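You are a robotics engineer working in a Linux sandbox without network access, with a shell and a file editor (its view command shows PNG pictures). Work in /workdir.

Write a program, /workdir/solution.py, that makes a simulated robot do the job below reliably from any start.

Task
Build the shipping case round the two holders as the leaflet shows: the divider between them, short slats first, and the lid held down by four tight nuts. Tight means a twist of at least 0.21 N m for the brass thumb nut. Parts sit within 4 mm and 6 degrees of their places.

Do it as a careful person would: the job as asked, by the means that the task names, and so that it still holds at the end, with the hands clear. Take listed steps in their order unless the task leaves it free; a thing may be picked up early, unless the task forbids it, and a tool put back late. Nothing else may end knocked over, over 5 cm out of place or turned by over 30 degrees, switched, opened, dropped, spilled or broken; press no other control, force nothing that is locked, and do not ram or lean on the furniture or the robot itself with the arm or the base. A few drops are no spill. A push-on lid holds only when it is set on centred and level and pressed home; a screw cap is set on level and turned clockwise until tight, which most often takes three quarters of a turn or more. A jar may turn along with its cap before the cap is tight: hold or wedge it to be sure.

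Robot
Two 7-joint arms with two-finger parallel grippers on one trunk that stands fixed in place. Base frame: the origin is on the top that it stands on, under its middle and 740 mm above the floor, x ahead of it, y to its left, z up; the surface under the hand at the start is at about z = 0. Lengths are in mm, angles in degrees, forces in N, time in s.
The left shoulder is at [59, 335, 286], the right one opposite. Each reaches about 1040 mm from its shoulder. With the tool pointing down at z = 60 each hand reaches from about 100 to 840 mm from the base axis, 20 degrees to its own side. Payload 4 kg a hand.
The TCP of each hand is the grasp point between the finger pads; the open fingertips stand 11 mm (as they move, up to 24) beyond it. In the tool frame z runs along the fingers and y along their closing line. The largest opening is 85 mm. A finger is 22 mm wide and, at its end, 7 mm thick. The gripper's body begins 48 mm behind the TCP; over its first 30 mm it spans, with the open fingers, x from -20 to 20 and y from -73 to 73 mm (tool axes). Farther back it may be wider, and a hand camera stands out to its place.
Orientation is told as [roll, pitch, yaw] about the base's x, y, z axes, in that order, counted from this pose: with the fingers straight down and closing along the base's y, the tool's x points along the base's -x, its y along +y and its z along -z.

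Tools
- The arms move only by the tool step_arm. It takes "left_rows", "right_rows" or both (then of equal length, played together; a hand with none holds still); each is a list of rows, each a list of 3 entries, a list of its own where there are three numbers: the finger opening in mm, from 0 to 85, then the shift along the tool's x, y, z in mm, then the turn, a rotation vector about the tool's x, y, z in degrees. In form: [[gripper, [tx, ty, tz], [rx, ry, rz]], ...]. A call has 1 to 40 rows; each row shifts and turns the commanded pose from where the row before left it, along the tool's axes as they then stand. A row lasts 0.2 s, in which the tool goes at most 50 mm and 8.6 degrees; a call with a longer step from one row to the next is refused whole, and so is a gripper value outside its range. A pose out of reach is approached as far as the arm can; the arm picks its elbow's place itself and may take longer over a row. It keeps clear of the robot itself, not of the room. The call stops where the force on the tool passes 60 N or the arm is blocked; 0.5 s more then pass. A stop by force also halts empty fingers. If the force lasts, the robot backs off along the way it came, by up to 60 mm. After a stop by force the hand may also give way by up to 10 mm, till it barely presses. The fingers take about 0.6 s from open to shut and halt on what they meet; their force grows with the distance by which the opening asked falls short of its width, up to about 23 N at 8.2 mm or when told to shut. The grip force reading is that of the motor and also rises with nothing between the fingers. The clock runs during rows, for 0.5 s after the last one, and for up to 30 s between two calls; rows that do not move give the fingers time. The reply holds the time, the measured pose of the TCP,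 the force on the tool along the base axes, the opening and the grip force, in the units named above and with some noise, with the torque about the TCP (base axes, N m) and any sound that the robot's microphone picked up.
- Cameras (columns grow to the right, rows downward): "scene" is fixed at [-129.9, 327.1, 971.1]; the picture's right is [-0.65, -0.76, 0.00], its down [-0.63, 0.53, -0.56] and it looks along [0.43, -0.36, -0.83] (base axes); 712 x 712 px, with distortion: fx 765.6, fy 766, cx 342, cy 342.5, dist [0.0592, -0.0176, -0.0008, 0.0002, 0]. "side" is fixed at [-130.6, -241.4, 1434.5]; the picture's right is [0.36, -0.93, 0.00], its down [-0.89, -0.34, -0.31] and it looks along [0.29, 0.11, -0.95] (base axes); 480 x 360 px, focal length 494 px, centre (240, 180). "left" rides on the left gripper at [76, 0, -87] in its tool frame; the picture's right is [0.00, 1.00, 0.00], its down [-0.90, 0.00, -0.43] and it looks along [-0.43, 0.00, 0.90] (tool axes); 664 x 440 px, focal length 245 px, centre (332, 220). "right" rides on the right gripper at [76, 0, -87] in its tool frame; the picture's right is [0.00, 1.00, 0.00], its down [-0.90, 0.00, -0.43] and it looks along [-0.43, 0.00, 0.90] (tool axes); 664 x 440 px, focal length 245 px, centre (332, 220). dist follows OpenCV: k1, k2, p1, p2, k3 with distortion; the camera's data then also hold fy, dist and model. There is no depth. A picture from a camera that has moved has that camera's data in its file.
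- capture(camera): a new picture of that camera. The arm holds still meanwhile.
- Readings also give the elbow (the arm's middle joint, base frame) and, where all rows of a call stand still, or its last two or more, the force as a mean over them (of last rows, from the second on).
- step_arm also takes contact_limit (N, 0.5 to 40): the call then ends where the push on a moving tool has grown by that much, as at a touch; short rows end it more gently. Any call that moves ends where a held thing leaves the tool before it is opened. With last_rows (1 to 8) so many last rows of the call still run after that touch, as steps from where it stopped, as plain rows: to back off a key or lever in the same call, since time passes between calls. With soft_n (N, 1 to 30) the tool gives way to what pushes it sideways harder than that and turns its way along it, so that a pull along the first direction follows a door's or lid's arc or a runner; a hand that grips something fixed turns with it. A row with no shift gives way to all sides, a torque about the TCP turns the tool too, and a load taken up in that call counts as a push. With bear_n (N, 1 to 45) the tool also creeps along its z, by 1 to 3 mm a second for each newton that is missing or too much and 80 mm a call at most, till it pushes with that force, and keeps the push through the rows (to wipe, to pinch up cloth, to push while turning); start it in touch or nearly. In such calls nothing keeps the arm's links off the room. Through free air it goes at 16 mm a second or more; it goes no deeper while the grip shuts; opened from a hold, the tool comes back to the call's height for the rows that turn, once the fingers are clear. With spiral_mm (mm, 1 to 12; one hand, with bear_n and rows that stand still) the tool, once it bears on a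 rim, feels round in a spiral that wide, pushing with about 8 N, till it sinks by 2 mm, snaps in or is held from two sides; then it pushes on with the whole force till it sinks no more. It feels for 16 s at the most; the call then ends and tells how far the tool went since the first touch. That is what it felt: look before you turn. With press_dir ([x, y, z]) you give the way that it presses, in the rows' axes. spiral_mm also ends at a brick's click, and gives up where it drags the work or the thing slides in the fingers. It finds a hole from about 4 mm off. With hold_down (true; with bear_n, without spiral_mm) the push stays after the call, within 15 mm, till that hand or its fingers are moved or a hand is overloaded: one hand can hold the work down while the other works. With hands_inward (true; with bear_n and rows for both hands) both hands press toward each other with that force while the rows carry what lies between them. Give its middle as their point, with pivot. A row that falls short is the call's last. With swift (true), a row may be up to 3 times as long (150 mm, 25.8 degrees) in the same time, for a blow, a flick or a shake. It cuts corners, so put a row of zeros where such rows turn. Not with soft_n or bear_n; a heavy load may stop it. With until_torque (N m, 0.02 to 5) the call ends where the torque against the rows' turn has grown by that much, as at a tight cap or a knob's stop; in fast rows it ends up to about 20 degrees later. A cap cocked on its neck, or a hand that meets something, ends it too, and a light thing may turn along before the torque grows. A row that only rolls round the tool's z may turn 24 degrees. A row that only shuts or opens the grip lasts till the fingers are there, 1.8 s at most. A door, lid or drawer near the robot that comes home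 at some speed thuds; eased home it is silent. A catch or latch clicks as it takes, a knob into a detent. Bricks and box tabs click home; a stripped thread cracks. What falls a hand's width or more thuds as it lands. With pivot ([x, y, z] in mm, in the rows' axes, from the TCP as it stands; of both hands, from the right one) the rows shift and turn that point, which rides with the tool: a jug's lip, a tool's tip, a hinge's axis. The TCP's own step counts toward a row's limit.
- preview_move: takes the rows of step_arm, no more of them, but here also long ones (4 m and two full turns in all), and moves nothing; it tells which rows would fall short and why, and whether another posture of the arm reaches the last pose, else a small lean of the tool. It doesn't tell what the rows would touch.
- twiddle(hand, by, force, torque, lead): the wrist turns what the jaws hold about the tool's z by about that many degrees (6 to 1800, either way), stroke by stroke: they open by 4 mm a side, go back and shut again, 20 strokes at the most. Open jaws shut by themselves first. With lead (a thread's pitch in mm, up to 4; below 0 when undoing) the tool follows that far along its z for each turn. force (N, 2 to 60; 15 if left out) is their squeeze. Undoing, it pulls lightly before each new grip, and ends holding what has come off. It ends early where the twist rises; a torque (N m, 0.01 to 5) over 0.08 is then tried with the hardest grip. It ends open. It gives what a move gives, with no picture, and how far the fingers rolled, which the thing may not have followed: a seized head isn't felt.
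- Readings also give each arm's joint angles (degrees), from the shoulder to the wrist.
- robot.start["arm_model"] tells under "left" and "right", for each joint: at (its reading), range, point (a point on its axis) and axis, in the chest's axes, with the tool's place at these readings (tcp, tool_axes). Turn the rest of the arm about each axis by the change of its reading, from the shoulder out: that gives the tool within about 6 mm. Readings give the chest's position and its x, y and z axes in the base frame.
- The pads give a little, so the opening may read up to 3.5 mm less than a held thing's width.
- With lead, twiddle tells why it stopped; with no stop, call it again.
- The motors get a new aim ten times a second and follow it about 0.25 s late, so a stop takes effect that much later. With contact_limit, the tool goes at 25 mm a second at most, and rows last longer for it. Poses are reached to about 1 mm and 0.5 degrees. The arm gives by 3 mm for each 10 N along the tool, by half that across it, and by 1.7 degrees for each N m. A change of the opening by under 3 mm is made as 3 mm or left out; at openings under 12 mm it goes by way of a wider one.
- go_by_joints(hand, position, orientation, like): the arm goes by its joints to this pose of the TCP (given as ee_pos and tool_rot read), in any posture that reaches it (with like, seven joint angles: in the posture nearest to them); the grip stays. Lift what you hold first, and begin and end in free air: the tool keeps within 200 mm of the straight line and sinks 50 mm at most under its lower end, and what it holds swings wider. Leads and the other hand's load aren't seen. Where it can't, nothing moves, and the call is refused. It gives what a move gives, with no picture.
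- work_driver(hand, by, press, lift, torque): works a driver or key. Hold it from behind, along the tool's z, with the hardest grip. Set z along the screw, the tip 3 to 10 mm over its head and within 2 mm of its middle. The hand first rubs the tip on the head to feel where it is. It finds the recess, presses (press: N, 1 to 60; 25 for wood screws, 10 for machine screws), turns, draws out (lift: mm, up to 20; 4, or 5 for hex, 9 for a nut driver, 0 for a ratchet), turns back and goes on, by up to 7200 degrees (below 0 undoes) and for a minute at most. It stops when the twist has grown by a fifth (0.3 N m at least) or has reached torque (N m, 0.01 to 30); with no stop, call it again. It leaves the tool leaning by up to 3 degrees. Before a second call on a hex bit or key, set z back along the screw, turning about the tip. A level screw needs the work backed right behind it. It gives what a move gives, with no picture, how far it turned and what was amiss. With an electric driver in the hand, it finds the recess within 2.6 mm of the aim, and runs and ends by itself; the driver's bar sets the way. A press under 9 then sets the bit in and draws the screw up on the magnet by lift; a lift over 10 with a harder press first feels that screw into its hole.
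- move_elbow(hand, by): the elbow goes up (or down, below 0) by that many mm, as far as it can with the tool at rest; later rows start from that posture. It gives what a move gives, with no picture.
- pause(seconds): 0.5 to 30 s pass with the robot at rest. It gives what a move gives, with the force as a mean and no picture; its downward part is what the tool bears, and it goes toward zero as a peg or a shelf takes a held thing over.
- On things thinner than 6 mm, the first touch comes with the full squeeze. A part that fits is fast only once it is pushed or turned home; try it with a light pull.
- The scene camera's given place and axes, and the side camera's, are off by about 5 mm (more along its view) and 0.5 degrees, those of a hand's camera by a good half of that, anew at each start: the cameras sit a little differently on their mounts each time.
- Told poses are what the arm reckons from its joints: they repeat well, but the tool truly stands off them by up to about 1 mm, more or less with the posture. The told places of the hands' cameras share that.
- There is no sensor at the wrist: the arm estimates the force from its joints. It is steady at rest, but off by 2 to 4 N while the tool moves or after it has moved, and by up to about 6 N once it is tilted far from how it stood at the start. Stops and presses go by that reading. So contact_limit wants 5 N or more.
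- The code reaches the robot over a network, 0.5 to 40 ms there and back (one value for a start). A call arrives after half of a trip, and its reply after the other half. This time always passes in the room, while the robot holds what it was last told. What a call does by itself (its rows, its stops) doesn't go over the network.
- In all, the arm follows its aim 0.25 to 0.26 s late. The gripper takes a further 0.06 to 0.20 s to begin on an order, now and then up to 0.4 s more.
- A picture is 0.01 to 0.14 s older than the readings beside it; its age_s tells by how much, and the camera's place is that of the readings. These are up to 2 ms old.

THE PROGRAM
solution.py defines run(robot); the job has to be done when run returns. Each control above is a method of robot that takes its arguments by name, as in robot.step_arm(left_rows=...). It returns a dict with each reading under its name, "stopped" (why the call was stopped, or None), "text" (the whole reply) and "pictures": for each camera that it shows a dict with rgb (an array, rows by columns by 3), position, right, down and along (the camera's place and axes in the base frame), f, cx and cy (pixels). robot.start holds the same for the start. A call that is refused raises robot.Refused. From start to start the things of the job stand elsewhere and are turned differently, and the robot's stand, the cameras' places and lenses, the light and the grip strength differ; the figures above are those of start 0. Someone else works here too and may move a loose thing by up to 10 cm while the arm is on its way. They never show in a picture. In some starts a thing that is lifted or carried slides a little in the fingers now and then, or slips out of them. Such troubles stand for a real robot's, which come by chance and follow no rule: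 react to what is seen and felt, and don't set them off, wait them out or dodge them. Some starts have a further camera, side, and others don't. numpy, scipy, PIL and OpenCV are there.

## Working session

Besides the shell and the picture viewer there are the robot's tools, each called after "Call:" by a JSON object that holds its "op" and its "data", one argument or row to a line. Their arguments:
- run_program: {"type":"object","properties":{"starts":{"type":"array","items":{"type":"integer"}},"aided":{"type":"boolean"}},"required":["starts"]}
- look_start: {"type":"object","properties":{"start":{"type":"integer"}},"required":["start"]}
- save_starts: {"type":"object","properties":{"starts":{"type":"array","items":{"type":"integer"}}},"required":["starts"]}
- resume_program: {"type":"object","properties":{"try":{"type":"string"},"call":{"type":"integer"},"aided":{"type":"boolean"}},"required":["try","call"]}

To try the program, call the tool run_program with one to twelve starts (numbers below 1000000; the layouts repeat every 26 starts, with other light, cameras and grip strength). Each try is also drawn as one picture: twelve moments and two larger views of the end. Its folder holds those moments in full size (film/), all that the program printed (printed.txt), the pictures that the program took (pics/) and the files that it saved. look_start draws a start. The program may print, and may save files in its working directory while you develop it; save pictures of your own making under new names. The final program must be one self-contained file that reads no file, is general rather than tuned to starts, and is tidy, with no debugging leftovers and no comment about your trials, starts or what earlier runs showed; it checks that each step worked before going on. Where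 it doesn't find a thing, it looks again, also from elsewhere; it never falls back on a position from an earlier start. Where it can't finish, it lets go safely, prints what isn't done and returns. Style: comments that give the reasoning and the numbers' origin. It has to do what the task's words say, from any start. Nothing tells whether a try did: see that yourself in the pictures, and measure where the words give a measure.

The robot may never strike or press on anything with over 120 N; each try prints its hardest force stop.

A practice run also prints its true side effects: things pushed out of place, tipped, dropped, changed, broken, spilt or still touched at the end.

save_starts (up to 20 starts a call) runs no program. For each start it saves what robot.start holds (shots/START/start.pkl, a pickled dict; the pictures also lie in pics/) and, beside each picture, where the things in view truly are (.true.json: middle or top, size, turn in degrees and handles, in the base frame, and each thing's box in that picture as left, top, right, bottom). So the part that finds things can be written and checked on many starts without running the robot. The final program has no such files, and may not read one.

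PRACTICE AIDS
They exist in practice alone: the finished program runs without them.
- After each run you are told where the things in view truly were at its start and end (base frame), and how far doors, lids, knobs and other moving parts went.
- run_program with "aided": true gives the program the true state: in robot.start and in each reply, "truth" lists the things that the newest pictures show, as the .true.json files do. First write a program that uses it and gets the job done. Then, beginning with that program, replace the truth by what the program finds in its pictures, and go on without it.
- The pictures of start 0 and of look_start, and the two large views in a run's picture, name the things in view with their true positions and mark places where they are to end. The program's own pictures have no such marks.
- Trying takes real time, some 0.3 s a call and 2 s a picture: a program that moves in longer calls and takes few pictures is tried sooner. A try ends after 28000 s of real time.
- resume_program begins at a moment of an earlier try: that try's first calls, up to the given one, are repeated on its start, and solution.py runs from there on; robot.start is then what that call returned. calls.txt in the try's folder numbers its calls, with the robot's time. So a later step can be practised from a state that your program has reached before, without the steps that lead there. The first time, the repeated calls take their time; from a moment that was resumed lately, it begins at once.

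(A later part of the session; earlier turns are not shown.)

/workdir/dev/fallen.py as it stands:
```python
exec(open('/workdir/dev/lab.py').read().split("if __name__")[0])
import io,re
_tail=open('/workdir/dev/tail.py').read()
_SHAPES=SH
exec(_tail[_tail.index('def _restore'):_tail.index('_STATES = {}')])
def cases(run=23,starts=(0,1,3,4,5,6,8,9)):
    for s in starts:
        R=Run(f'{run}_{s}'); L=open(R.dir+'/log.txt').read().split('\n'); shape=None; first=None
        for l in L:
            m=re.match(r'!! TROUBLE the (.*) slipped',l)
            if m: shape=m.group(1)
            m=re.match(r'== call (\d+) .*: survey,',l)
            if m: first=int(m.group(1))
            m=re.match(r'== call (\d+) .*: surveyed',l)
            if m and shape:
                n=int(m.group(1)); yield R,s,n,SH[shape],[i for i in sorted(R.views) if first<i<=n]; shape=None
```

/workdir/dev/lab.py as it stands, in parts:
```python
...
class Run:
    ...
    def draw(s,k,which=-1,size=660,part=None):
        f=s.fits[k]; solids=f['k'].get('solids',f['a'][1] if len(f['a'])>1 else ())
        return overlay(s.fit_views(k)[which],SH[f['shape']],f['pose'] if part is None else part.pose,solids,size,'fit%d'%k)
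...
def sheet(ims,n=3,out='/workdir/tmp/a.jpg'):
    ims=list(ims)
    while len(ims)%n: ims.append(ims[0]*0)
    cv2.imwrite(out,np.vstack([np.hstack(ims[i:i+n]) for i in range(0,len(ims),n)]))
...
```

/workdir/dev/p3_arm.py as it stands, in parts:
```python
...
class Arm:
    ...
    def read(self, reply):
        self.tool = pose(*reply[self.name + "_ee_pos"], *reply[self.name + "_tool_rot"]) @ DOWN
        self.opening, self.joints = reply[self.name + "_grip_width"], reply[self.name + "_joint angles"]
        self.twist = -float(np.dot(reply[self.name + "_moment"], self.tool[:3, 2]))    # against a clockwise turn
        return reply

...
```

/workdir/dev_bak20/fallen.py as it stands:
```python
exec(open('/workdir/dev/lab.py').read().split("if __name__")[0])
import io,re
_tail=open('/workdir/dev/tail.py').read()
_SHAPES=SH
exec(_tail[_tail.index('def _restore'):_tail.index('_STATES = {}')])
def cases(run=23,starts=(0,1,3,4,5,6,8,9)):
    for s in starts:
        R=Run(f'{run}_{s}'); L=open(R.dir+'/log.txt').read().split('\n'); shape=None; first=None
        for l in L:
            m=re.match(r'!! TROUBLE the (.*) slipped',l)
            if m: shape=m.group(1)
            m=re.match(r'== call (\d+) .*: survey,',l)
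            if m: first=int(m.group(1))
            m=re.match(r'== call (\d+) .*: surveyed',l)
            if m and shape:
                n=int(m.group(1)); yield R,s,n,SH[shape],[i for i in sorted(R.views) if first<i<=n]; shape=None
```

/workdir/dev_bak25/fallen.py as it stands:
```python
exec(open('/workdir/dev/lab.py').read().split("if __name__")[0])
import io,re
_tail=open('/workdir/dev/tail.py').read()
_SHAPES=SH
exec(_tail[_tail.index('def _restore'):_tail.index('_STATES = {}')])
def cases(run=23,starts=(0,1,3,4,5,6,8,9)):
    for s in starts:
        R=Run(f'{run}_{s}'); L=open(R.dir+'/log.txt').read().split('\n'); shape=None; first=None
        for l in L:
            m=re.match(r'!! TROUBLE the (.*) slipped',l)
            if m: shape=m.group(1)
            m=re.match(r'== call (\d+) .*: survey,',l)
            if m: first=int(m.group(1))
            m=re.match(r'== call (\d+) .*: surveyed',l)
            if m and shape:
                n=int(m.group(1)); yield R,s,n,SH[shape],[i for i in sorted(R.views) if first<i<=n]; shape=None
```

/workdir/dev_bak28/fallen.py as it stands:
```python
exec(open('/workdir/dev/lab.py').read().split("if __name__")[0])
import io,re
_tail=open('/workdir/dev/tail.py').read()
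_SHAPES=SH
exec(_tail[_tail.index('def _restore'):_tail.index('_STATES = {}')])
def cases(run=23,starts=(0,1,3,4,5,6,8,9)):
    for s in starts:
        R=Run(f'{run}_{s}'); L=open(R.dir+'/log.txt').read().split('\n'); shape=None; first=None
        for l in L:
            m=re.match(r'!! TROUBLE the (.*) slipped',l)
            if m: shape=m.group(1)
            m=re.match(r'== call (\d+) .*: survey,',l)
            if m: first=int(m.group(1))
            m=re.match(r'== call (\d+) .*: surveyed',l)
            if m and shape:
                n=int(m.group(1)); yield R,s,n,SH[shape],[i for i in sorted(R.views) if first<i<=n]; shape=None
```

```bash
cd /workdir && W=170 dev/lg 29_27 "divider isn't to be" 14 0 1 | grep -v "hand \["; grep "detect div\|astray\|in_place\|plan\|TROUBLE" runs/029_start27/log.txt | cut -c1-200 | head -30;  W=170 dev/lg 33_57 "divider isn't to be" 9 0 1| grep -v "hand \["; grep "detect div\|astray\|in_place\|plan\|TROUBLE" runs/033_start57/log.txt | cut -c1-200 | head -14; grep -h "fit[0-9]* divider  \[[0-9]*\] .* 1[0-4]\.[0-9] |" runs/02[589]*/log.txt | awk '{print $NF}' | tr '\n' ' '
```

```text
   fit19 case  [40, 42, 44] (396.3 6.3 -1.7 | 0.1 0.2 2.7) moved [-0.3, 0.2, -1.7, 0.1, 0.2, 0.0] s0.80
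   fit20 case  [44] (396.4 6.3 -1.8 | 0.2 0.2 2.7) moved [0.0, 0.0, -0.0, 0.1, -0.0, 0.0] s0.78
#45 t99.9 left {3, cl8} [397.9, 5.9, 179.8] [-0.2, -0.1, -177.5] F [0.4, 1.5, -0.3] w 6.0 g21 q [31, 30, -20, 93, 12, 59, -56]  
#46 t100.8 left {1, cl8} [396.9, 6.2, 175.8] [-0.2, -0.1, -177.0] F [0.3, 0.5, 0.0] w 6.0 g20 q [31, 31, -20, 93, 12, 59, -57]  
   misfit 0.54 [39.1 39.1]
#47 t103.2 left {8, cl8} [397.9, 6.1, 149.1] [-0.2, -0.1, -177.0] F [0.0, 0.8, 1.5] w 6.0 g21 q [31, 33, -19, 95, 12, 54, -58] stopped in row 8 (left hand): the force on 
   misfit 0.60 [12.3 12.4]
#49 t104.2 left {1} [397.8, 6.1, 149.0] [-0.2, -0.1, -177.0] F [0.1, 0.9, 1.0] w 14.0 g0 q [32, 33, -19, 95, 12, 54, -58]  
#50 t105.4 left {3} [397.4, 7.3, 241.8] [-0.2, 0.0, -177.0] F [0.9, 1.0, 0.4] w 14.0 g0 q [31, 26, -20, 87, 9, 69, -55]  
   fit25 divider  [51] (396.6 5.7 10.3 | 0.3 0.2 2.9) moved [0.2, -0.6, 0.0, 0.2, 0.0, 0.2] s0.41
#52 t106.6 left {3} [357.1, 7.1, 281.7] [-0.2, 0.0, -177.1] F [-0.1, -0.2, 1.0] w 14.0 g0 q [33, 21, -21, 87, 8, 74, -57]  
   fit26 divider  [53] (396.4 5.3 10.3 | 0.4 0.2 2.6) moved [-0.0, -0.9, 0.0, 0.3, -0.0, -0.1] s0.44
!! TROUBLE the divider isn't to be seen in its place
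   detect divider 0.1s
   detect divider 0.1s (467.1 260.8 5.3 | 0.1 0.0 93.3)s0.84
   plan 0.0s cost 1.1 left divider  (467.1 260.8 5.3 | 0.1 0.0 93.3) tool (467.3 260.9 143.3 | 0.1 0.0 93.3) w6 o26 
!! TROUBLE the divider isn't to be seen in its place
   detect divider 0.1s
   astray divider 2.5s (317.1 69.0 8.9 | 88.8 1.7 93.4)s0.67
   in_place divider False
!! TROUBLE no divider can be had
   detect divider 0.1s
   astray divider 2.5s (397.6 4.2 12.9 | -1.9 -0.2 -177.4)s0.65
   in_place divider False
   detect divider 0.1s
   astray divider 2.7s (498.7 -23.5 9.5 | 7.6 3.8 -87.7)s0.64
   in_place divider False
   plan 0.1s cost 0.8 left divider ASTRAY (498.7 -23.5 9.5 | 7.6 3.8 -87.7) tool (480.7 -33.4 146.0 | -7.8 14.0 89.8) w6 o26 
!! TROUBLE the fingers didn't close on the divider
   detect divider 0.1s
   astray divider 2.5s (317.6 68.8 9.9 | 88.5 2.6 93.7)s0.68
   in_place divider False
   detect divider 0.1s
   in_place divider False
!! TROUBLE no divider can be had
   detect divider 0.1s
   in_place divider False
   detect divider 0.1s
   astray divider 2.6s (317.1 69.6 9.1 | 89.3 0.9 93.0)s0.72
   in_place divider False
!! TROUBLE no divider can be had
   detect divider 0.1s (470.4 -106.3 6.0 | -0.0 -0.0 120.6)s0.79
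   in_place divider False
#47 t97.4 left {8, cl8} [404.5, -10.3, 149.9] [0.4, -0.1, 0.2] F [1.9, -0.1, 0.3] w 6.1 g29 q [21, 39, -40, 91, 28, 60, 112] stopped in row 8 (left hand): the force on th
   misfit 0.35 [12.4 12.7]
#49 t98.4 left {1} [404.5, -10.2, 149.8] [0.1, 0.3, -0.3] F [0.9, 0.5, 0.2] w 14.1 g0 q [20, 39, -40, 91, 28, 60, 112]  
#50 t99.7 left {3} [404.2, -10.2, 242.0] [0.0, 0.3, -0.3] F [0.8, 0.5, -2.5] w 14.1 g0 q [19, 34, -43, 82, 23, 74, 116]  
   fit25 divider  [51] (406.0 -10.0 11.3 | 0.2 0.0 0.1) moved [0.4, -0.2, 0.1, 0.2, 0.1, 0.0] s0.54
#52 t100.8 left {3} [364.4, -10.6, 281.7] [0.0, 0.2, -0.3] F [2.1, 1.1, -0.6] w 14.1 g0 q [19, 28, -46, 83, 20, 77, 114]  
   fit26 divider  [53] (405.0 -9.5 11.0 | 0.3 -0.2 -0.2) moved [-0.7, 0.3, -0.2, 0.3, -0.1, -0.3] s0.41
!! TROUBLE the divider isn't to be seen in its place
   detect divider 0.1s
   detect divider 0.1s (478.9 255.4 6.0 | 0.0 -0.1 68.8)s0.95
   plan 0.0s cost 1.1 left divider  (478.9 255.4 6.0 | 0.0 -0.1 68.8) tool (478.9 255.1 144.0 | 0.0 -0.1 68.8) w6 o26 
!! TROUBLE the divider isn't to be seen in its place
   detect divider 0.1s (404.4 -7.4 6.8 | -0.0 -0.0 0.1)s0.79
   in_place divider False
   plan 0.0s cost 1.0 right divider  (404.4 -7.4 6.8 | -0.0 -0.0 0.1) tool (404.4 -7.3 144.8 | -0.0 -0.0 0.1) w6 o26 
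!! TROUBLE the divider isn't where it was
   detect divider 0.1s (405.2 -1.7 6.7 | 0.0 0.0 179.9)s0.60
   in_place divider False
   detect divider 0.2s (404.3 -6.9 6.6 | 0.1 -0.0 -179.9)s0.73
   in_place divider False
   plan 0.1s cost 1.1 right divider  (404.3 -6.9 6.6 | 0.1 -0.0 -179.9) tool (404.4 -6.7 144.6 | 0.1 18.0 -179.9) w6 o26 
   plan 0.1s cost 1.2 right holder  (505.8 -378.6 -0.4 | 0.2 0.0 -0.4) tool (506.1 -343.4 139.7 | 3.8 15.0 -179.4) w8 o28 
s0.93 s0.73 s0.66 s0.98 s0.77 s0.91 s0.98 s0.96 s0.41 s0.44 s0.95 s0.82 s0.52 s0.64 s0.89 s0.89 s0.89 s0.84 s0.93 s0.41 s0.44 s0.93 s0.92 s0.84 s0.82 s1.00 s0.96 s0.93 
```

```bash
cd /workdir && cat > tmp/d1.py <<'E'
exec(open('/workdir/dev/fallen.py').read())
ims=[]
for name in ('29_27','33_57','25_23'):
    R=Run(name); ks=[k for k,f in enumerate(R.fits) if f['shape']=='divider' and not f['in_hand'] and f['pose'][2,3]>8][:2]
    ims+=[R.draw(k) for k in ks]
sheet([ims[i] for i in (0,2,4,1,3,5)],3)
E
python3 tmp/d1.py
```

```text
(no output)
```

View /workdir/tmp/a.jpg

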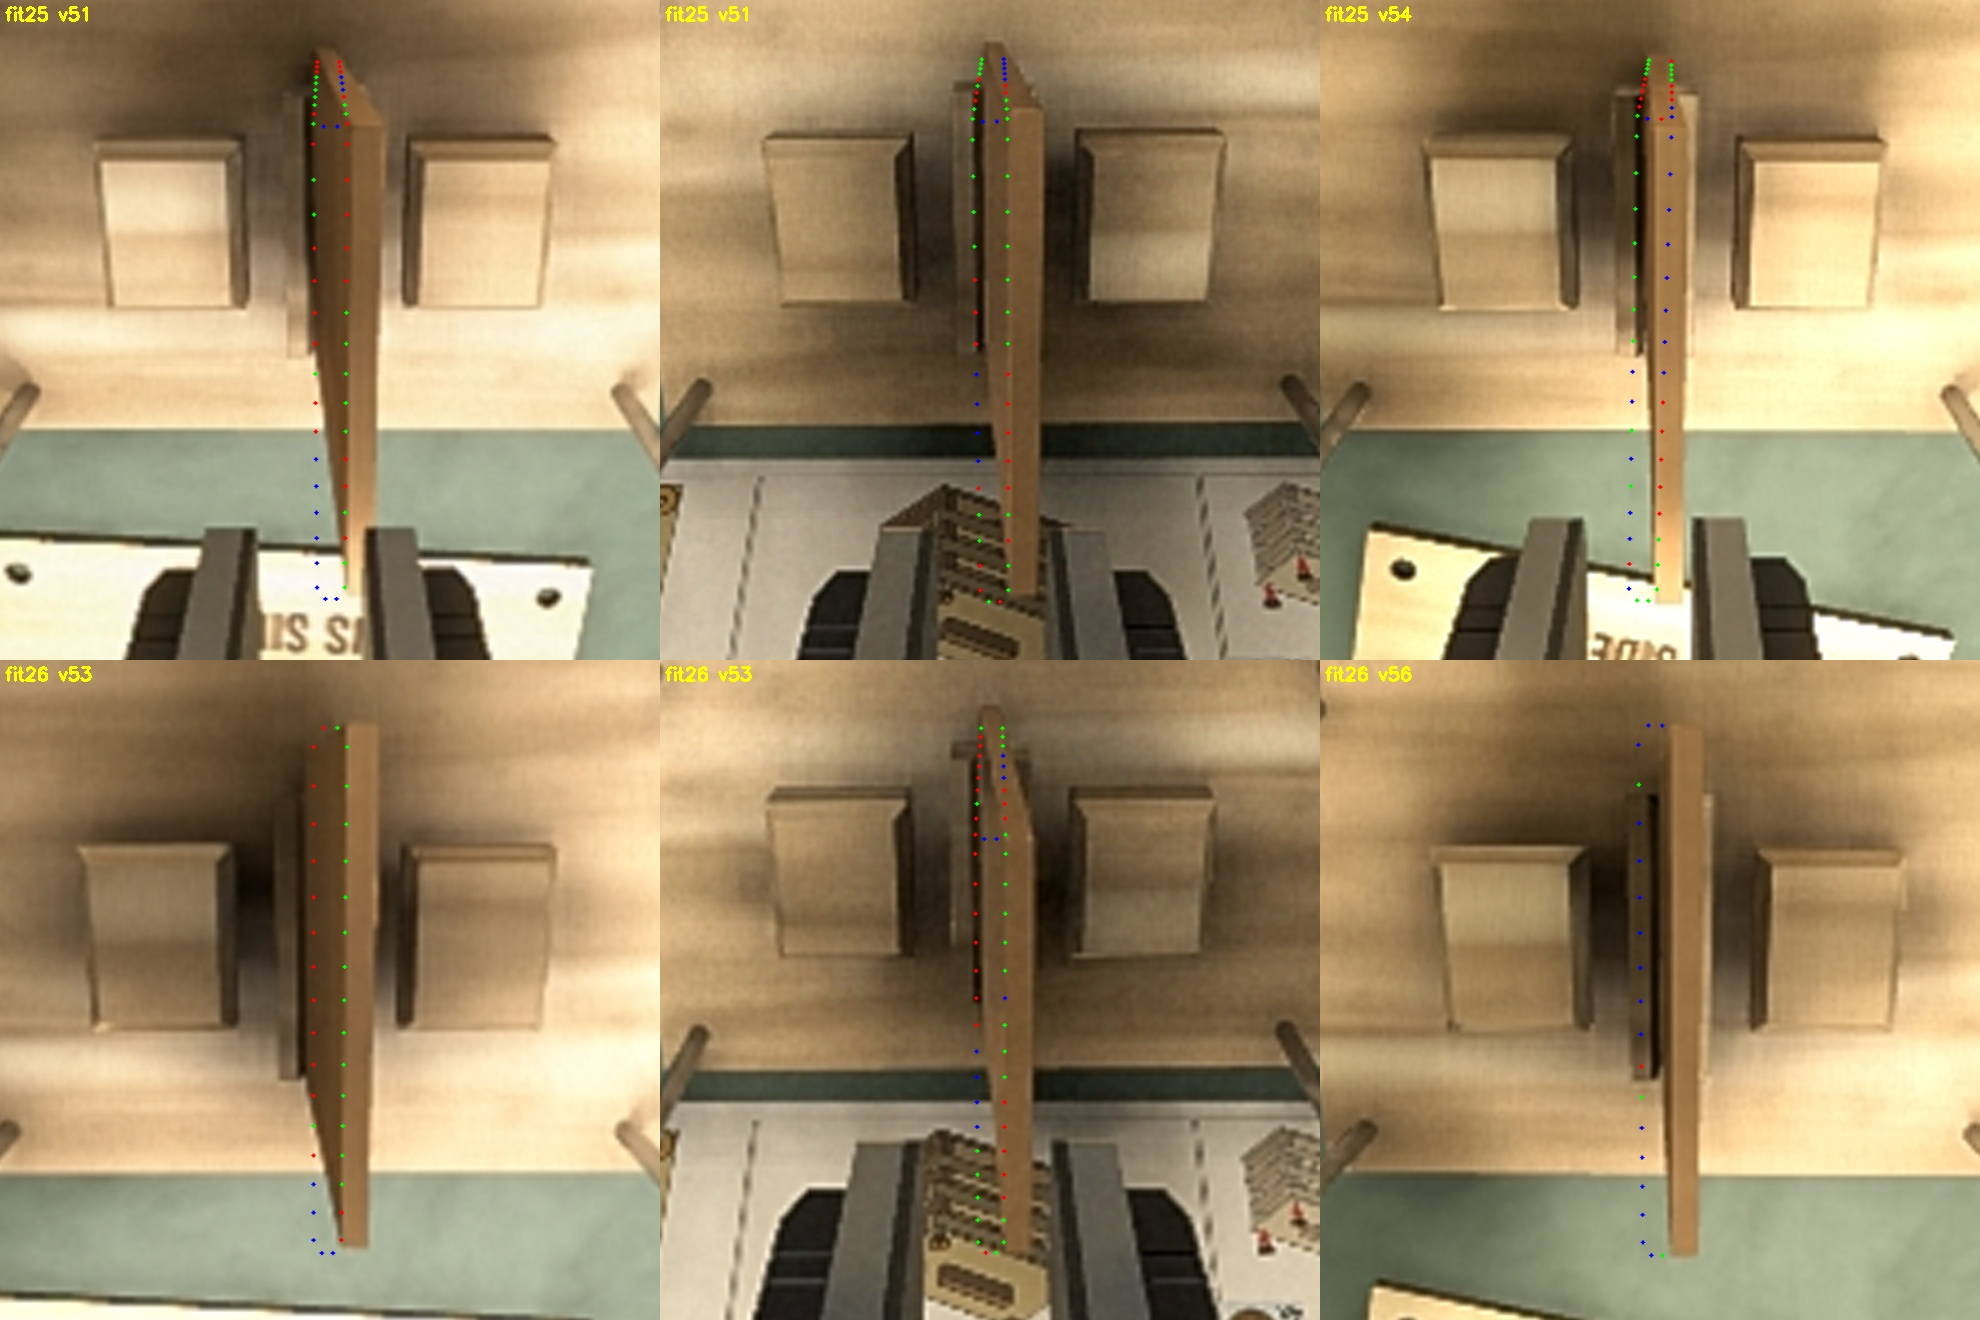

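```bash
cd /workdir && W=190 dev/lg 33_31 "divider slipped" 8 2 1 | grep -v "hand \["; grep "detect div\|astray\|in_place\|plan\|TROUBLE" runs/033_start31/log.txt | cut -c1-200 | head -30; python3 - <<'E'
exec(open('/workdir/dev/fallen.py').read())
R=Run('33_31'); ids=[i for i in sorted(R.views) if i>36][:12]; print(ids)
ims=[]
for i in ids[6:]:
    im=cv2.imread(R.file[i]); cv2.putText(im,str(i),(5,25),0,.8,(0,0,255),2); ims.append(im)
sheet(ims,3)
E
```

```text
   fit0 divider  [28] (478.1 255.2 5.5 | 0.0 -0.0 68.7) moved [-0.3, -0.3, -0.5, 0.0, -0.0, -0.2] s1.00
#29 t56.9 left {1} [477.9, 255.8, 184.6] [0.5, 0.0, 68.4] F [1.0, -0.1, 0.8] w 26.0 g0 q [-28, 37, -59, 100, 34, 65, 69]  
   fit1 divider  [30] (478.1 254.9 5.5 | -0.0 -0.1 68.5) moved [-0.2, 0.0, -0.5, -0.0, -0.1, -0.2] s1.00
   fit2 divider  [28, 30] (478.2 255.3 5.1 | 0.0 -0.0 68.5) moved [0.5, -0.0, -0.9, 0.0, -0.0, 0.1] s0.99
#31 t59.5 left {10, cl8} [478.3, 254.7, 142.8] [0.1, 0.2, 68.8] F [1.4, -1.4, 0.3] w 26.0 g0 q [-26, 40, -56, 103, 38, 58, 66]  
   fit3 divider  [32, 30] (478.6 255.6 5.4 | -0.0 -0.0 68.5) moved [0.5, -0.2, -0.6, -0.0, -0.0, -0.1] s0.94
#33 t60.6 left {1} [478.3, 254.6, 142.9] [-0.2, -0.2, 68.8] F [1.1, -1.3, 0.1] w 6.0 g24 q [-25, 39, -56, 104, 38, 58, 65]  
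#34 t61.9 left {6} [478.5, 254.6, 300.0] [-0.4, -0.2, 68.9] F [1.1, 0.5, -2.0] w 0.0 g20 q [-31, 29, -65, 87, 27, 81, 75] stopped in row 5 (left hand): the held thing left the tool
!! TROUBLE the divider slipped out of the fingers
#35 t62.9 left {1} [478.5, 254.2, 299.6] [-0.4, -0.2, 68.9] F [1.0, 0.5, -1.6] w 10.0 g0 q [-31, 29, -65, 87, 27, 81, 75]  
== call 35 real 62s: survey, 7 steps left, next divider
   detect divider 0.1s
   detect divider 0.1s (477.6 256.0 5.5 | 0.3 -0.1 68.9)s0.96
   plan 0.0s cost 1.1 left divider  (477.6 256.0 5.5 | 0.3 -0.1 68.9) tool (478.1 255.4 143.5 | 0.3 -0.1 68.9) w6 o26 
!! TROUBLE the divider slipped out of the fingers
   detect divider 0.1s
   astray divider 5.1s (478.5 256.6 26.8 | -88.2 -1.5 69.3)s0.79
!! TROUBLE no divider can be had
   detect divider 0.1s
   astray divider 2.7s (478.4 256.7 26.6 | -88.0 -1.1 69.3)s0.76
   detect divider 0.1s
!! TROUBLE no divider can be had
   detect divider 0.1s
   detect divider 0.1s
   astray divider 2.7s (478.4 256.3 26.2 | 88.2 1.2 -110.8)s0.82
!! TROUBLE no divider can be had
   detect divider 0.1s
   astray divider 2.7s (478.1 256.8 26.7 | -88.2 -1.3 69.3)s0.90
   detect divider 0.1s
!! TROUBLE no divider can be had
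   detect divider 0.1s
   detect divider 0.1s
   astray divider 2.7s (478.5 256.4 26.8 | 88.4 1.4 -110.8)s0.95
!! TROUBLE no divider can be had
   detect divider 0.1s
   astray divider 3.2s (478.4 256.6 26.8 | -88.2 -1.3 69.3)s0.94
   detect divider 0.1s
!! TROUBLE no divider can be had
[37, 39, 41, 43, 45, 47, 49, 51, 53, 55, 57, 59]
```

View /workdir/tmp/a.jpg

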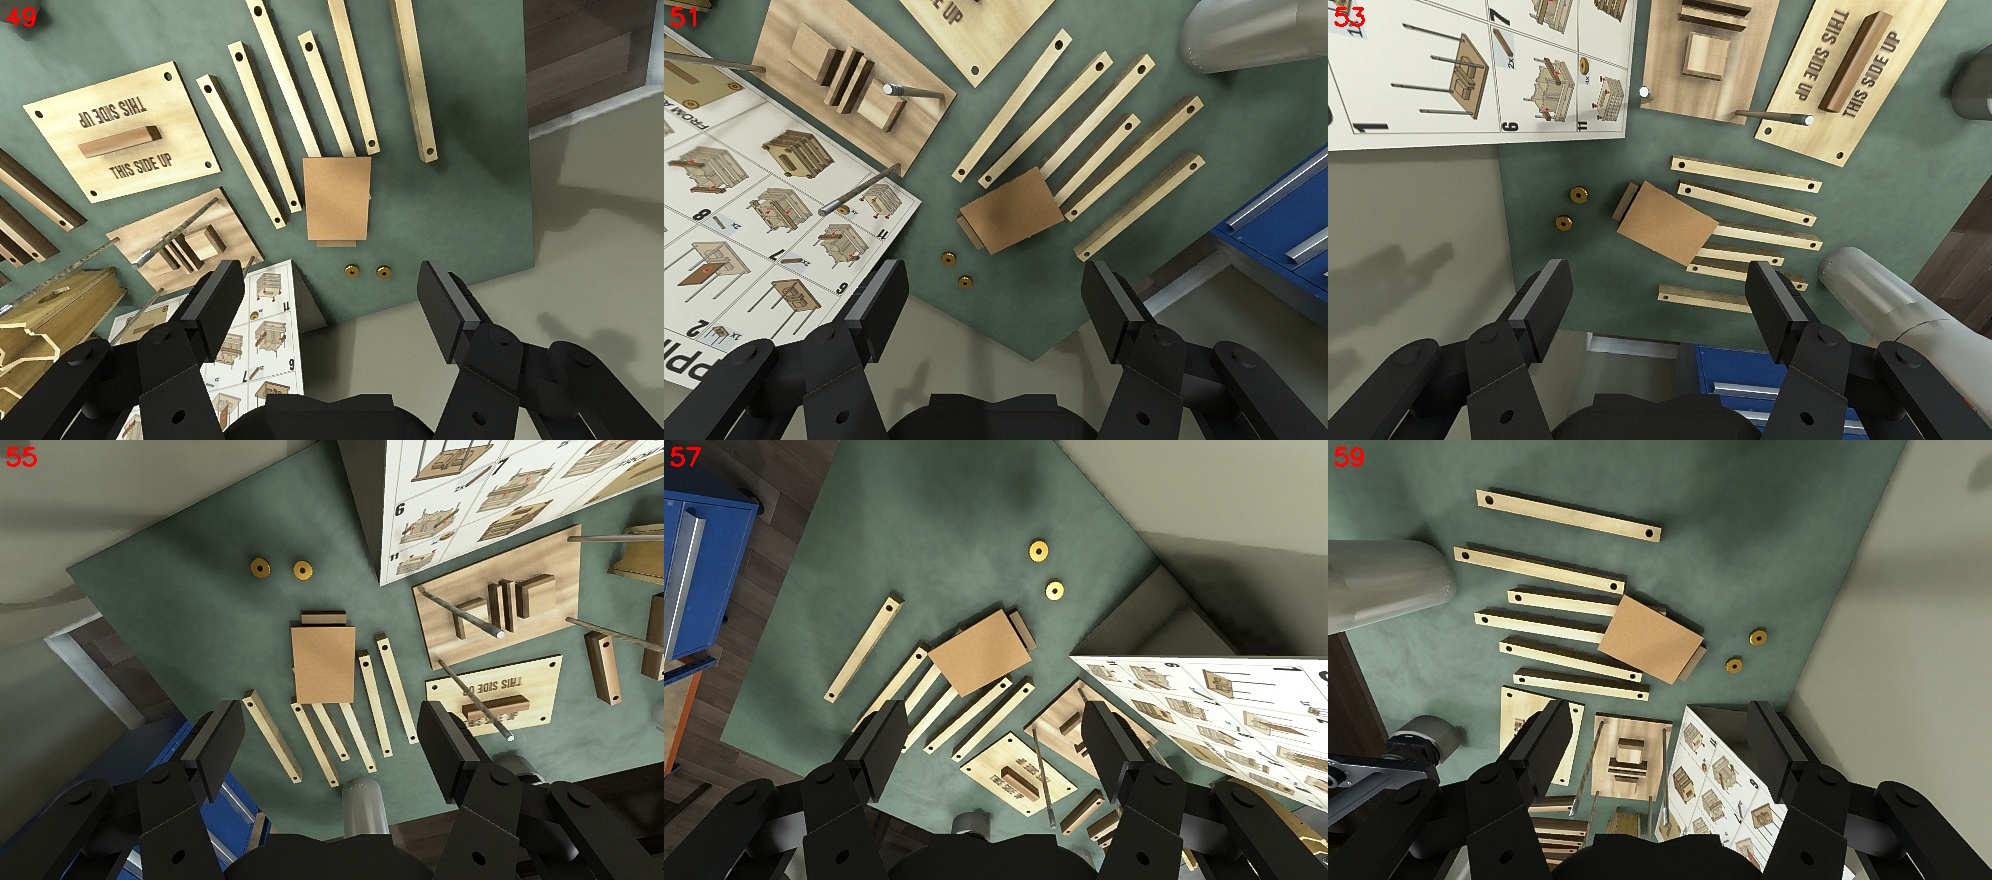

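```bash
cd /workdir && for s in 31 37 39 41 42 43 44; do echo "=== $s"; awk '/next nut/{f=1} f' runs/029_start$s/log.txt | grep "~~ dropping\|TROUBLE\|plan\|detect nut\|   case\|insert," | sed -E 's/ \| -?0\.[0-9] -?0\.[0-9] -?0\.0\)/)/g; s/tool \(([^|]*)\|/(/; s/== call ([0-9]+) real [0-9]+s:/@\1/; s/   plan [0-9.]+s/ plan/; s/   detect nut [0-9.]+s/ D/; s/   case \([^)]*\)/ C/' | cut -c1-130 | awk '{printf "%s;", $0} /TROUBLE/{print ""}' | cut -c1-900; echo; done; grep "calibrate" runs/02[589]*/log.txt | awk '{print $NF}' | tr '\n' ' '
```

```text
=== 31
 C s0.74; D (401.6 -374.5 -0.5)s0.88 (360.5 -483.4 -0.5)s0.87; C s0.71; D (565.0 254.0 0.5)s0.95 (590.2 310.4 0.1)s0.90; plan cost 0.6 right nut  (401.6 -374.5 -0.5) ( 0.0 0.0 140.0) w26 o46 ;@436 insert, 4 steps left, next nut;~~ dropping near (407.2 -229.5 244.0 | -0.3 0.2 140.1);!! TROUBLE the nut slipped out of the fingers;
 C s0.73; D (408.1 -229.2 -0.6)s0.96 (360.6 -483.2 -0.5)s0.86; plan cost 0.6 right nut  (408.1 -229.2 -0.6) ( -0.0 -0.0 140.0) w26 o46 ;@472 insert, 4 steps left, next nut; plan cost 0.6 right nut  (360.6 -483.2 -0.5) ( 0.1 -0.0 -180.0) w26 o46 ;~~ dropping near (361.3 -238.0 155.8 | -0.1 0.2 179.8);!! TROUBLE the nut slipped out of the fingers;
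 C s0.78; D (361.2 -237.3 -0.7)s0.97; plan cost 0.6 right nut  (361.2 -237.3 -0.7) ( -0.0 -0.0 -180.0) w26 o46 ;@530 insert, 3 steps left, next nut; plan cost 0.6 left nut  (565.0 254.0 0.5) ( 0.0 -0.0 20.0) w26 o46 ;@553 insert, 2 steps left, next nut; plan cost 0.6 left nut  (590.2 310.4 0.1) ( -0.0 -0.0 80.0) w26 o46 ;~~ dropping near (405.1 219.5 234.9 | 0.0 0.4 80.0);!! TROUBLE the nut slipped out of the fingers;
 C s0.67; D 1(484.7 122.2 0.1 | 0.0 -0.1 163.3)s0.61;!! TROUBLE no nut can be had;
 C s0.81; D; C s0.83; D;!! TROUBLE no nut can be had;
 C s0.91; D; C s0.89; D;!! TROUBLE no nut can be had;
 C s0.70; D; C s0.82; D;!! TROUBLE no nut can be had;
 C s0.80; D; C s0.69; D;!! TROUBLE no nut can be had;
 C s0.83; D; C s0.87; D;!! TROUBLE no nut can be had;

=== 37
 C s0.86; D (394.8 -453.4 0.1)s1.00 (461.4 -599.3 0.4)s0.94; C s0.79; D (570.1 207.1 -0.4)s1.00 (441.8 354.1 0.1)s0.82; plan cost 0.6 right nut  (394.8 -453.4 0.1) ( 0.0 0.0 160.0) w26 o46 ;@487 insert, 4 steps left, next nut;~~ dropping near (458.3 -207.4 235.0 | 0.0 -0.1 158.5);!! TROUBLE the nut slipped out of the fingers;
 C s0.70; D (461.2 -599.9 -0.5)s0.89; plan cost 0.6 right nut  (461.2 -599.9 -0.5) ( 0.0 -0.0 180.0) w26 o46 ;@531 insert, 3 steps left, next nut;~~ dropping near (370.6 -87.0 275.2 | -0.0 0.2 178.5);!! TROUBLE the nut slipped out of the fingers;
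 C s0.77; D; D 2(349.7 -93.2 181.8)s0.75; plan cost 4.6 left nut2 ASTRAY (349.7 -93.2 181.8) ( -0.1 60.0 99.9) w26 o46 ; plan cost 2.7 left nut  (441.8 354.1 0.1) ( 0.0 -0.0 80.0) w26 o46 ;@583 insert, 3 steps left, next nut; plan cost 0.6 left nut  (570.1 207.1 -0.4) ( 0.0 0.0 40.0) w26 o46 ;~~ dropping near (477.7 207.5 66.2 | -0.3 -0.0 40.0);!! TROUBLE the nut slipped out of the fingers;
 C s0.64; D (477.6 207.1 -0.6)s0.87; D; plan cost 0.6 left nut  (477.6 207.1 -0.6) ( -0.0 0.0 40.0) w26 o46 ;@641 insert, 2 steps left, next nut;!! TROUBLE no nut can be had;
 C s0.57; D; D;!! TROUBLE no nut can be had;
 C s0.59; D; C s0.83; D;!! TROUBLE no nut can be had;
 C s0.87; D; C s0.54; D;!! TROUBLE no nut can be had;
 C s0.61; D; C s0.57; D;!! TROUBLE no nut can be had;
 C s0.81; D; C s0.61; D;!! TROUBLE no nut can be had;
 C s0.55; D; C s0.87; D;!! TROUBLE no nut can be had;

=== 39
 C s0.71; D (393.3 -455.8 -0.1)s0.98 (367.2 -545.8 0.1)s0.84;!! TROUBLE the case wasn't found;
 C s0.53; D (534.2 254.7 -1.5)s0.73 (591.0 206.0 -1.4)s0.63; plan cost 0.6 right nut  (393.3 -455.8 -0.1) ( -0.0 0.0 180.0) w26 o46 ;~~ dropping near (393.5 -323.2 68.2 | 0.0 0.1 179.9);!! TROUBLE the nut slipped out of the fingers;
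 C s0.62; D (391.6 -327.0 0.2)s0.86 (366.6 -545.4 0.6)s0.82; C s0.53; D (589.7 206.3 -0.4)s0.72 (534.2 254.6 0.1)s0.65; plan cost 0.6 right nut  (366.6 -545.4 0.6) ( -0.0 -0.0 140.0) w26 o46 ;@549 insert, 4 steps left, next nut; plan cost 0.6 right nut  (391.6 -327.0 0.2) ( -0.0 -0.0 160.0) w26 o46 ;@571 insert, 3 steps left, next nut; plan cost 0.6 left nut  (534.2 254.6 0.1) ( -0.0 -0.0 40.0) w26 o46 ;@595 insert, 2 steps left, next nut; plan cost 0.6 left nut  (589.7 206.3 -0.4) ( 0.0 0.0 40.0) w26 o46 ;~~ dropping near (412.5 206.1 67.9 | -0.1 0.3 39.6);!! TROUBLE the nut slipped out of the fingers;
!! TROUBLE the case wasn't found;
 C s0.52; D (421.9 206.9 0.0)s0.78; C s0.74; D; plan cost 0.6 left nut  (421.9 206.9 0.0) ( -0.0 0.0 80.0) w26 o46 ;@692 insert, 1 steps left, next nut;

=== 41
 C s0.73; D (402.9 -504.2 0.6)s0.98 (459.3 -564.6 0.9)s0.94; C s0.86; D (573.3 174.9 0.0)s0.93 (564.7 268.4 -0.2)s0.91; plan cost 0.6 right nut  (402.9 -504.2 0.6) ( -0.0 0.0 -100.0) w26 o46 ;!! TROUBLE the nut slipped out of the fingers;
 C s0.73; D (459.3 -565.0 0.1)s0.97 1(405.8 -436.4 0.2 | -0.0 -0.1 76.3)s0.56; plan cost 0.6 right nut  (459.3 -565.0 0.1) ( 0.0 0.0 140.0) w26 o46 ;@491 insert, 4 steps left, next nut; plan cost 2.7 left nut  (564.7 268.4 -0.2) ( 0.0 0.0 20.0) w26 o46 ;~~ dropping near (405.1 117.6 235.0 | 0.0 -0.0 20.0);!! TROUBLE the nut slipped out of the fingers;
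 C s0.66; D (573.1 174.8 -0.2)s0.91 2(490.7 79.4 -0.4)s0.75; plan cost 2.8 left nut  (573.1 174.8 -0.2) ( -0.0 -0.0 40.0) w26 o46 ;@549 insert, 3 steps left, next nut;!! TROUBLE the nut slipped out of the fingers;
 C s0.78; D (411.0 72.4 0.2)s0.95 2(490.9 79.5 -0.6)s0.83; C s0.75; D 1(405.6 -436.8 -0.3 | -0.0 -0.1 77.9)s0.58; plan cost 3.5 left nut  (411.0 72.4 0.2) ( 0.1 -0.0 180.0) w26 o32 ;@598 insert, 3 steps left, next nut; plan cost 3.7 left nut2  (490.9 79.5 -0.6) ( -0.0 60.0 180.0) w26 o46 ; plan cost 4.6 left nut1  (370.0 440.0 0.0 | 0.0 0.0 -90.0) ( 0.0 60.0 -90.0) w26 o46 ;!! TROUBLE the nut isn't where it was;
 C s0.78; D 1(367.5 440.0 -0.0 | -0.0 0.0 -95.5)s0.67; plan cost 4.9 left nut1  (367.5 440.0 -0.0 | -0.0 0.0 -95.5) ( -0.0 60.0 -95.5) w26 o46 ; plan cost 1.6 left nut  (370.0 440.0 0.0 | 0.0 0.0 -90.0) ( -0.0 -0.0 150.0) w26 o46 ;~~ dropping near (371.6 158.0 66.7 | 0.0 -0.0 150.0);!! TROUBLE the nut slipped out of the fingers;
 C s0.76; D (369.7 161.1 -0.3)s0.96; C s0.78; D 1(406.0 -436.8 -0.1 | -0.0 -0.0 79.5)s0.58; plan cost 0.6 left nut  (369.7 161.1 -0.3) ( 0.0 0.0 20.0) w26 o46 ;@711 insert, 2 steps left, next nut; plan cost 5.4 right nut1  (406.0 -436.8 -0.1 | -0.0 -0.0 79.5) ( 0.0 -30.0 -100.5) w26 o46 ;!! TROUBLE the nut slipped out of the fingers;
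 C s0.67; D (399.9 -456.2 -0.1)s0.98; plan cost 2.6 right nut  (399.9 -456.2 -0.1) ( 0.0 -0.0 -180.0) w26 o46 ;@769 insert, 1 steps left, next nut;~~ dropping near (456.1 -177.0 249.8 | 0.3 -0.1 179.9);!! TROUBLE the nut slipped out of the fingers;
 C s0.78; D; C s0.89; D; D;!! TROUBLE no nut can be had;
 C s0.82; D; C s0.73; D; D;!! TROUBLE no nut can be had;
 C s0.77; D; D; C s0.81; D (600.3 14.6 -0.1)s0.62;!! TROUBLE no nut can be had;
 C s1.00; D;!! TROUBLE the case wasn't found;
!! TROUBLE the case wasn't found;

=== 42
 C s0.78; D (376.0 -585.7 0.7)s1.00 (570.6 -492.5 1.0)s0.90; C s0.62; D (508.3 297.6 -0.2)s0.89 (595.7 230.6 0.1)s0.85; plan cost 0.6 right nut  (376.0 -585.7 0.7) ( 0.0 -0.0 -160.0) w26 o46 ;~~ dropping near (376.0 -339.4 77.8 | -0.2 0.2 -160.2);!! TROUBLE the nut slipped out of the fingers;
 C s0.64; D (570.4 -492.6 0.1)s0.83 1(369.9 -320.6 0.2 | -0.0 0.0 107.6)s0.50; plan cost 0.6 right nut  (570.4 -492.6 0.1) ( -0.0 -0.0 -100.0) w26 o46 ;@470 insert, 4 steps left, next nut; plan cost 2.7 left nut  (508.3 297.6 -0.2) ( -0.0 0.0 -180.0) w26 o46 ;~~ dropping near (400.3 139.6 66.8 | 0.0 -0.2 -180.0);!! TROUBLE the nut slipped out of the fingers;
 C s0.64; D (366.8 118.8 0.2)s0.89 (595.3 231.2 -0.6)s0.77; plan cost 2.7 left nut  (366.8 118.8 0.2) ( -0.0 0.0 20.0) w26 o46 ;@529 insert, 3 steps left, next nut; plan cost 0.6 left nut  (595.3 231.2 -0.6) ( 0.0 -0.0 20.0) w26 o46 ;~~ dropping near (449.7 231.1 66.6 | 0.5 -0.3 20.2);!! TROUBLE the nut slipped out of the fingers;
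 C s0.61; D (448.2 233.0 -0.2)s0.81; plan cost 0.6 left nut  (448.2 233.0 -0.2) ( 0.0 0.0 80.0) w26 o46 ;@587 insert, 2 steps left, next nut;!! TROUBLE no nut can be had;
 C s0.67; D;!! TROUBLE no nut can be had;
 C s0.67; D; C s0.51; D;!! TROUBLE no nut can be had;
!! TROUBLE the case wasn't found;
!! TROUBLE the case wasn't found;
!! TROUBLE the case wasn't found;
!! TROUBLE the case wasn't found;

=== 43
 C s0.76; D (389.3 -297.5 0.3)s1.00 (420.7 -232.0 0.2)s0.96; C s0.78; D (492.9 425.4 -0.3)s0.94 (574.7 485.5 -0.3)s0.88; plan cost 0.6 right nut  (420.7 -232.0 0.2) ( -0.0 -0.0 160.0) w26 o46 ;@500 insert, 4 steps left, next nut;~~ dropping near (467.3 -25.1 218.0 | 0.0 0.1 160.3); plan cost 0.6 right nut  (389.3 -297.5 0.3) ( -0.0 -0.0 -180.0) w26 o46 ;@524 insert, 3 steps left, next nut;~~ dropping near (395.8 65.1 257.7 | 0.2 0.3 -179.7);!! TROUBLE the nut slipped out of the fingers;
 C s0.69; D; plan cost 2.6 left nut  (492.9 425.4 -0.3) ( 0.0 -0.0 60.0) w26 o46 ;@561 insert, 3 steps left, next nut; plan cost 0.6 left nut  (574.7 485.5 -0.3) ( 0.0 -0.0 40.0) w26 o46 ;~~ dropping near (468.5 486.6 67.3 | -0.3 0.3 39.9);!! TROUBLE the nut slipped out of the fingers;
 C s0.56; D (473.6 485.1 -1.2)s0.91; plan cost 0.6 left nut  (473.6 485.1 -1.2) ( -0.0 -0.0 160.0) w26 o46 ;@619 insert, 2 steps left, next nut;!! TROUBLE no nut can be had;
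 C s0.50; D;!! TROUBLE no nut can be had;
 C s0.76; D; C s0.69; D;!! TROUBLE no nut can be had;
 C s0.74; D; C s0.59; D;!! TROUBLE no nut can be had;
 C s0.54; D; C s0.73; D;!! TROUBLE no nut can be had;
 C s0.58; D; C s0.67; D;!! TROUBLE no nut can be had;
 C s0.66; D; C s0.72; D;!! TROUBLE no nut can be had;

=== 44
 C s0.76; D (372.6 -507.1 0.7)s1.00 (379.5 -565.5 0.4)s0.98; C s0.85; D (410.0 173.8 -0.3)s1.00 (559.9 193.2 0.2)s0.95; plan cost 0.6 right nut  (372.6 -507.1 0.7) ( 0.0 0.0 140.0) w26 o46 ;@463 insert, 4 steps left, next nut; plan cost 0.6 right nut  (379.5 -565.5 0.4) ( 0.0 0.0 160.0) w26 o46 ;~~ dropping near (380.0 -421.0 67.7 | -0.2 0.1 160.0);!! TROUBLE the nut slipped out of the fingers;
 C s0.67; D 2(416.9 -398.5 0.0)s0.85; plan cost 2.7 left nut  (410.0 173.8 -0.3) ( 0.0 -0.0 80.0) w26 o46 ;@522 insert, 3 steps left, next nut; plan cost 0.6 left nut  (559.9 193.2 0.2) ( 0.0 0.0 -160.0) w26 o46 ;!! TROUBLE the nut slipped out of the fingers;
 C s0.74; D (394.2 122.3 -0.0)s0.98; plan cost 0.6 left nut  (394.2 122.3 -0.0) ( 0.0 -0.0 -160.0) w26 o46 ;@577 insert, 2 steps left, next nut; plan cost 3.6 right nut2  (416.9 -398.5 0.0) ( 0.0 60.0 -120.0) w26 o46 ;!! TROUBLE the nut slipped out of the fingers;
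 C s0.77; D 2(416.9 -398.0 0.1)s0.88; plan cost 4.2 right nut2  (416.9 -398.0 0.1) ( -0.0 60.0 -140.0) w26 o46 ; plan cost 4.7 right nut1  (370.0 -500.0 0.0 | 0.0 0.0 45.0) ( 0.0 -40.0 -135.0) w26 o46 ; plan cost 2.6 right nut  (490.0 -500.0 0.0 | 0.0 0.0 45.0) ( 0.0 -0.0 -95.0) w26 o46 ;@666 insert, 1 steps left, next nut;~~ dropping near (471.5 -214.5 249.2 | 0.3 0.0 -97.2);!! TROUBLE the nut slipped out of the fingers;
 C s0.70; D (482.9 -321.0 0.3)s0.88; C s0.85; D; plan cost 3.5 right nut  (482.9 -321.0 0.3) ( -0.0 -0.0 20.0) w26 o46 ;@716 insert, 1 steps left, next nut;@729 insert, 1 steps left, next nut;

57 65 70 79 68 64 69 77 63 83 73 69 75 75 67 71 58 73 61 66 63 71 61 71 68 71 66 67 63 66 65 80 66 74 69 76 68 16 calibrated 16 calibrated 14 calibrated 28 66 63 68 72 67 58 70 74 68 63 
```

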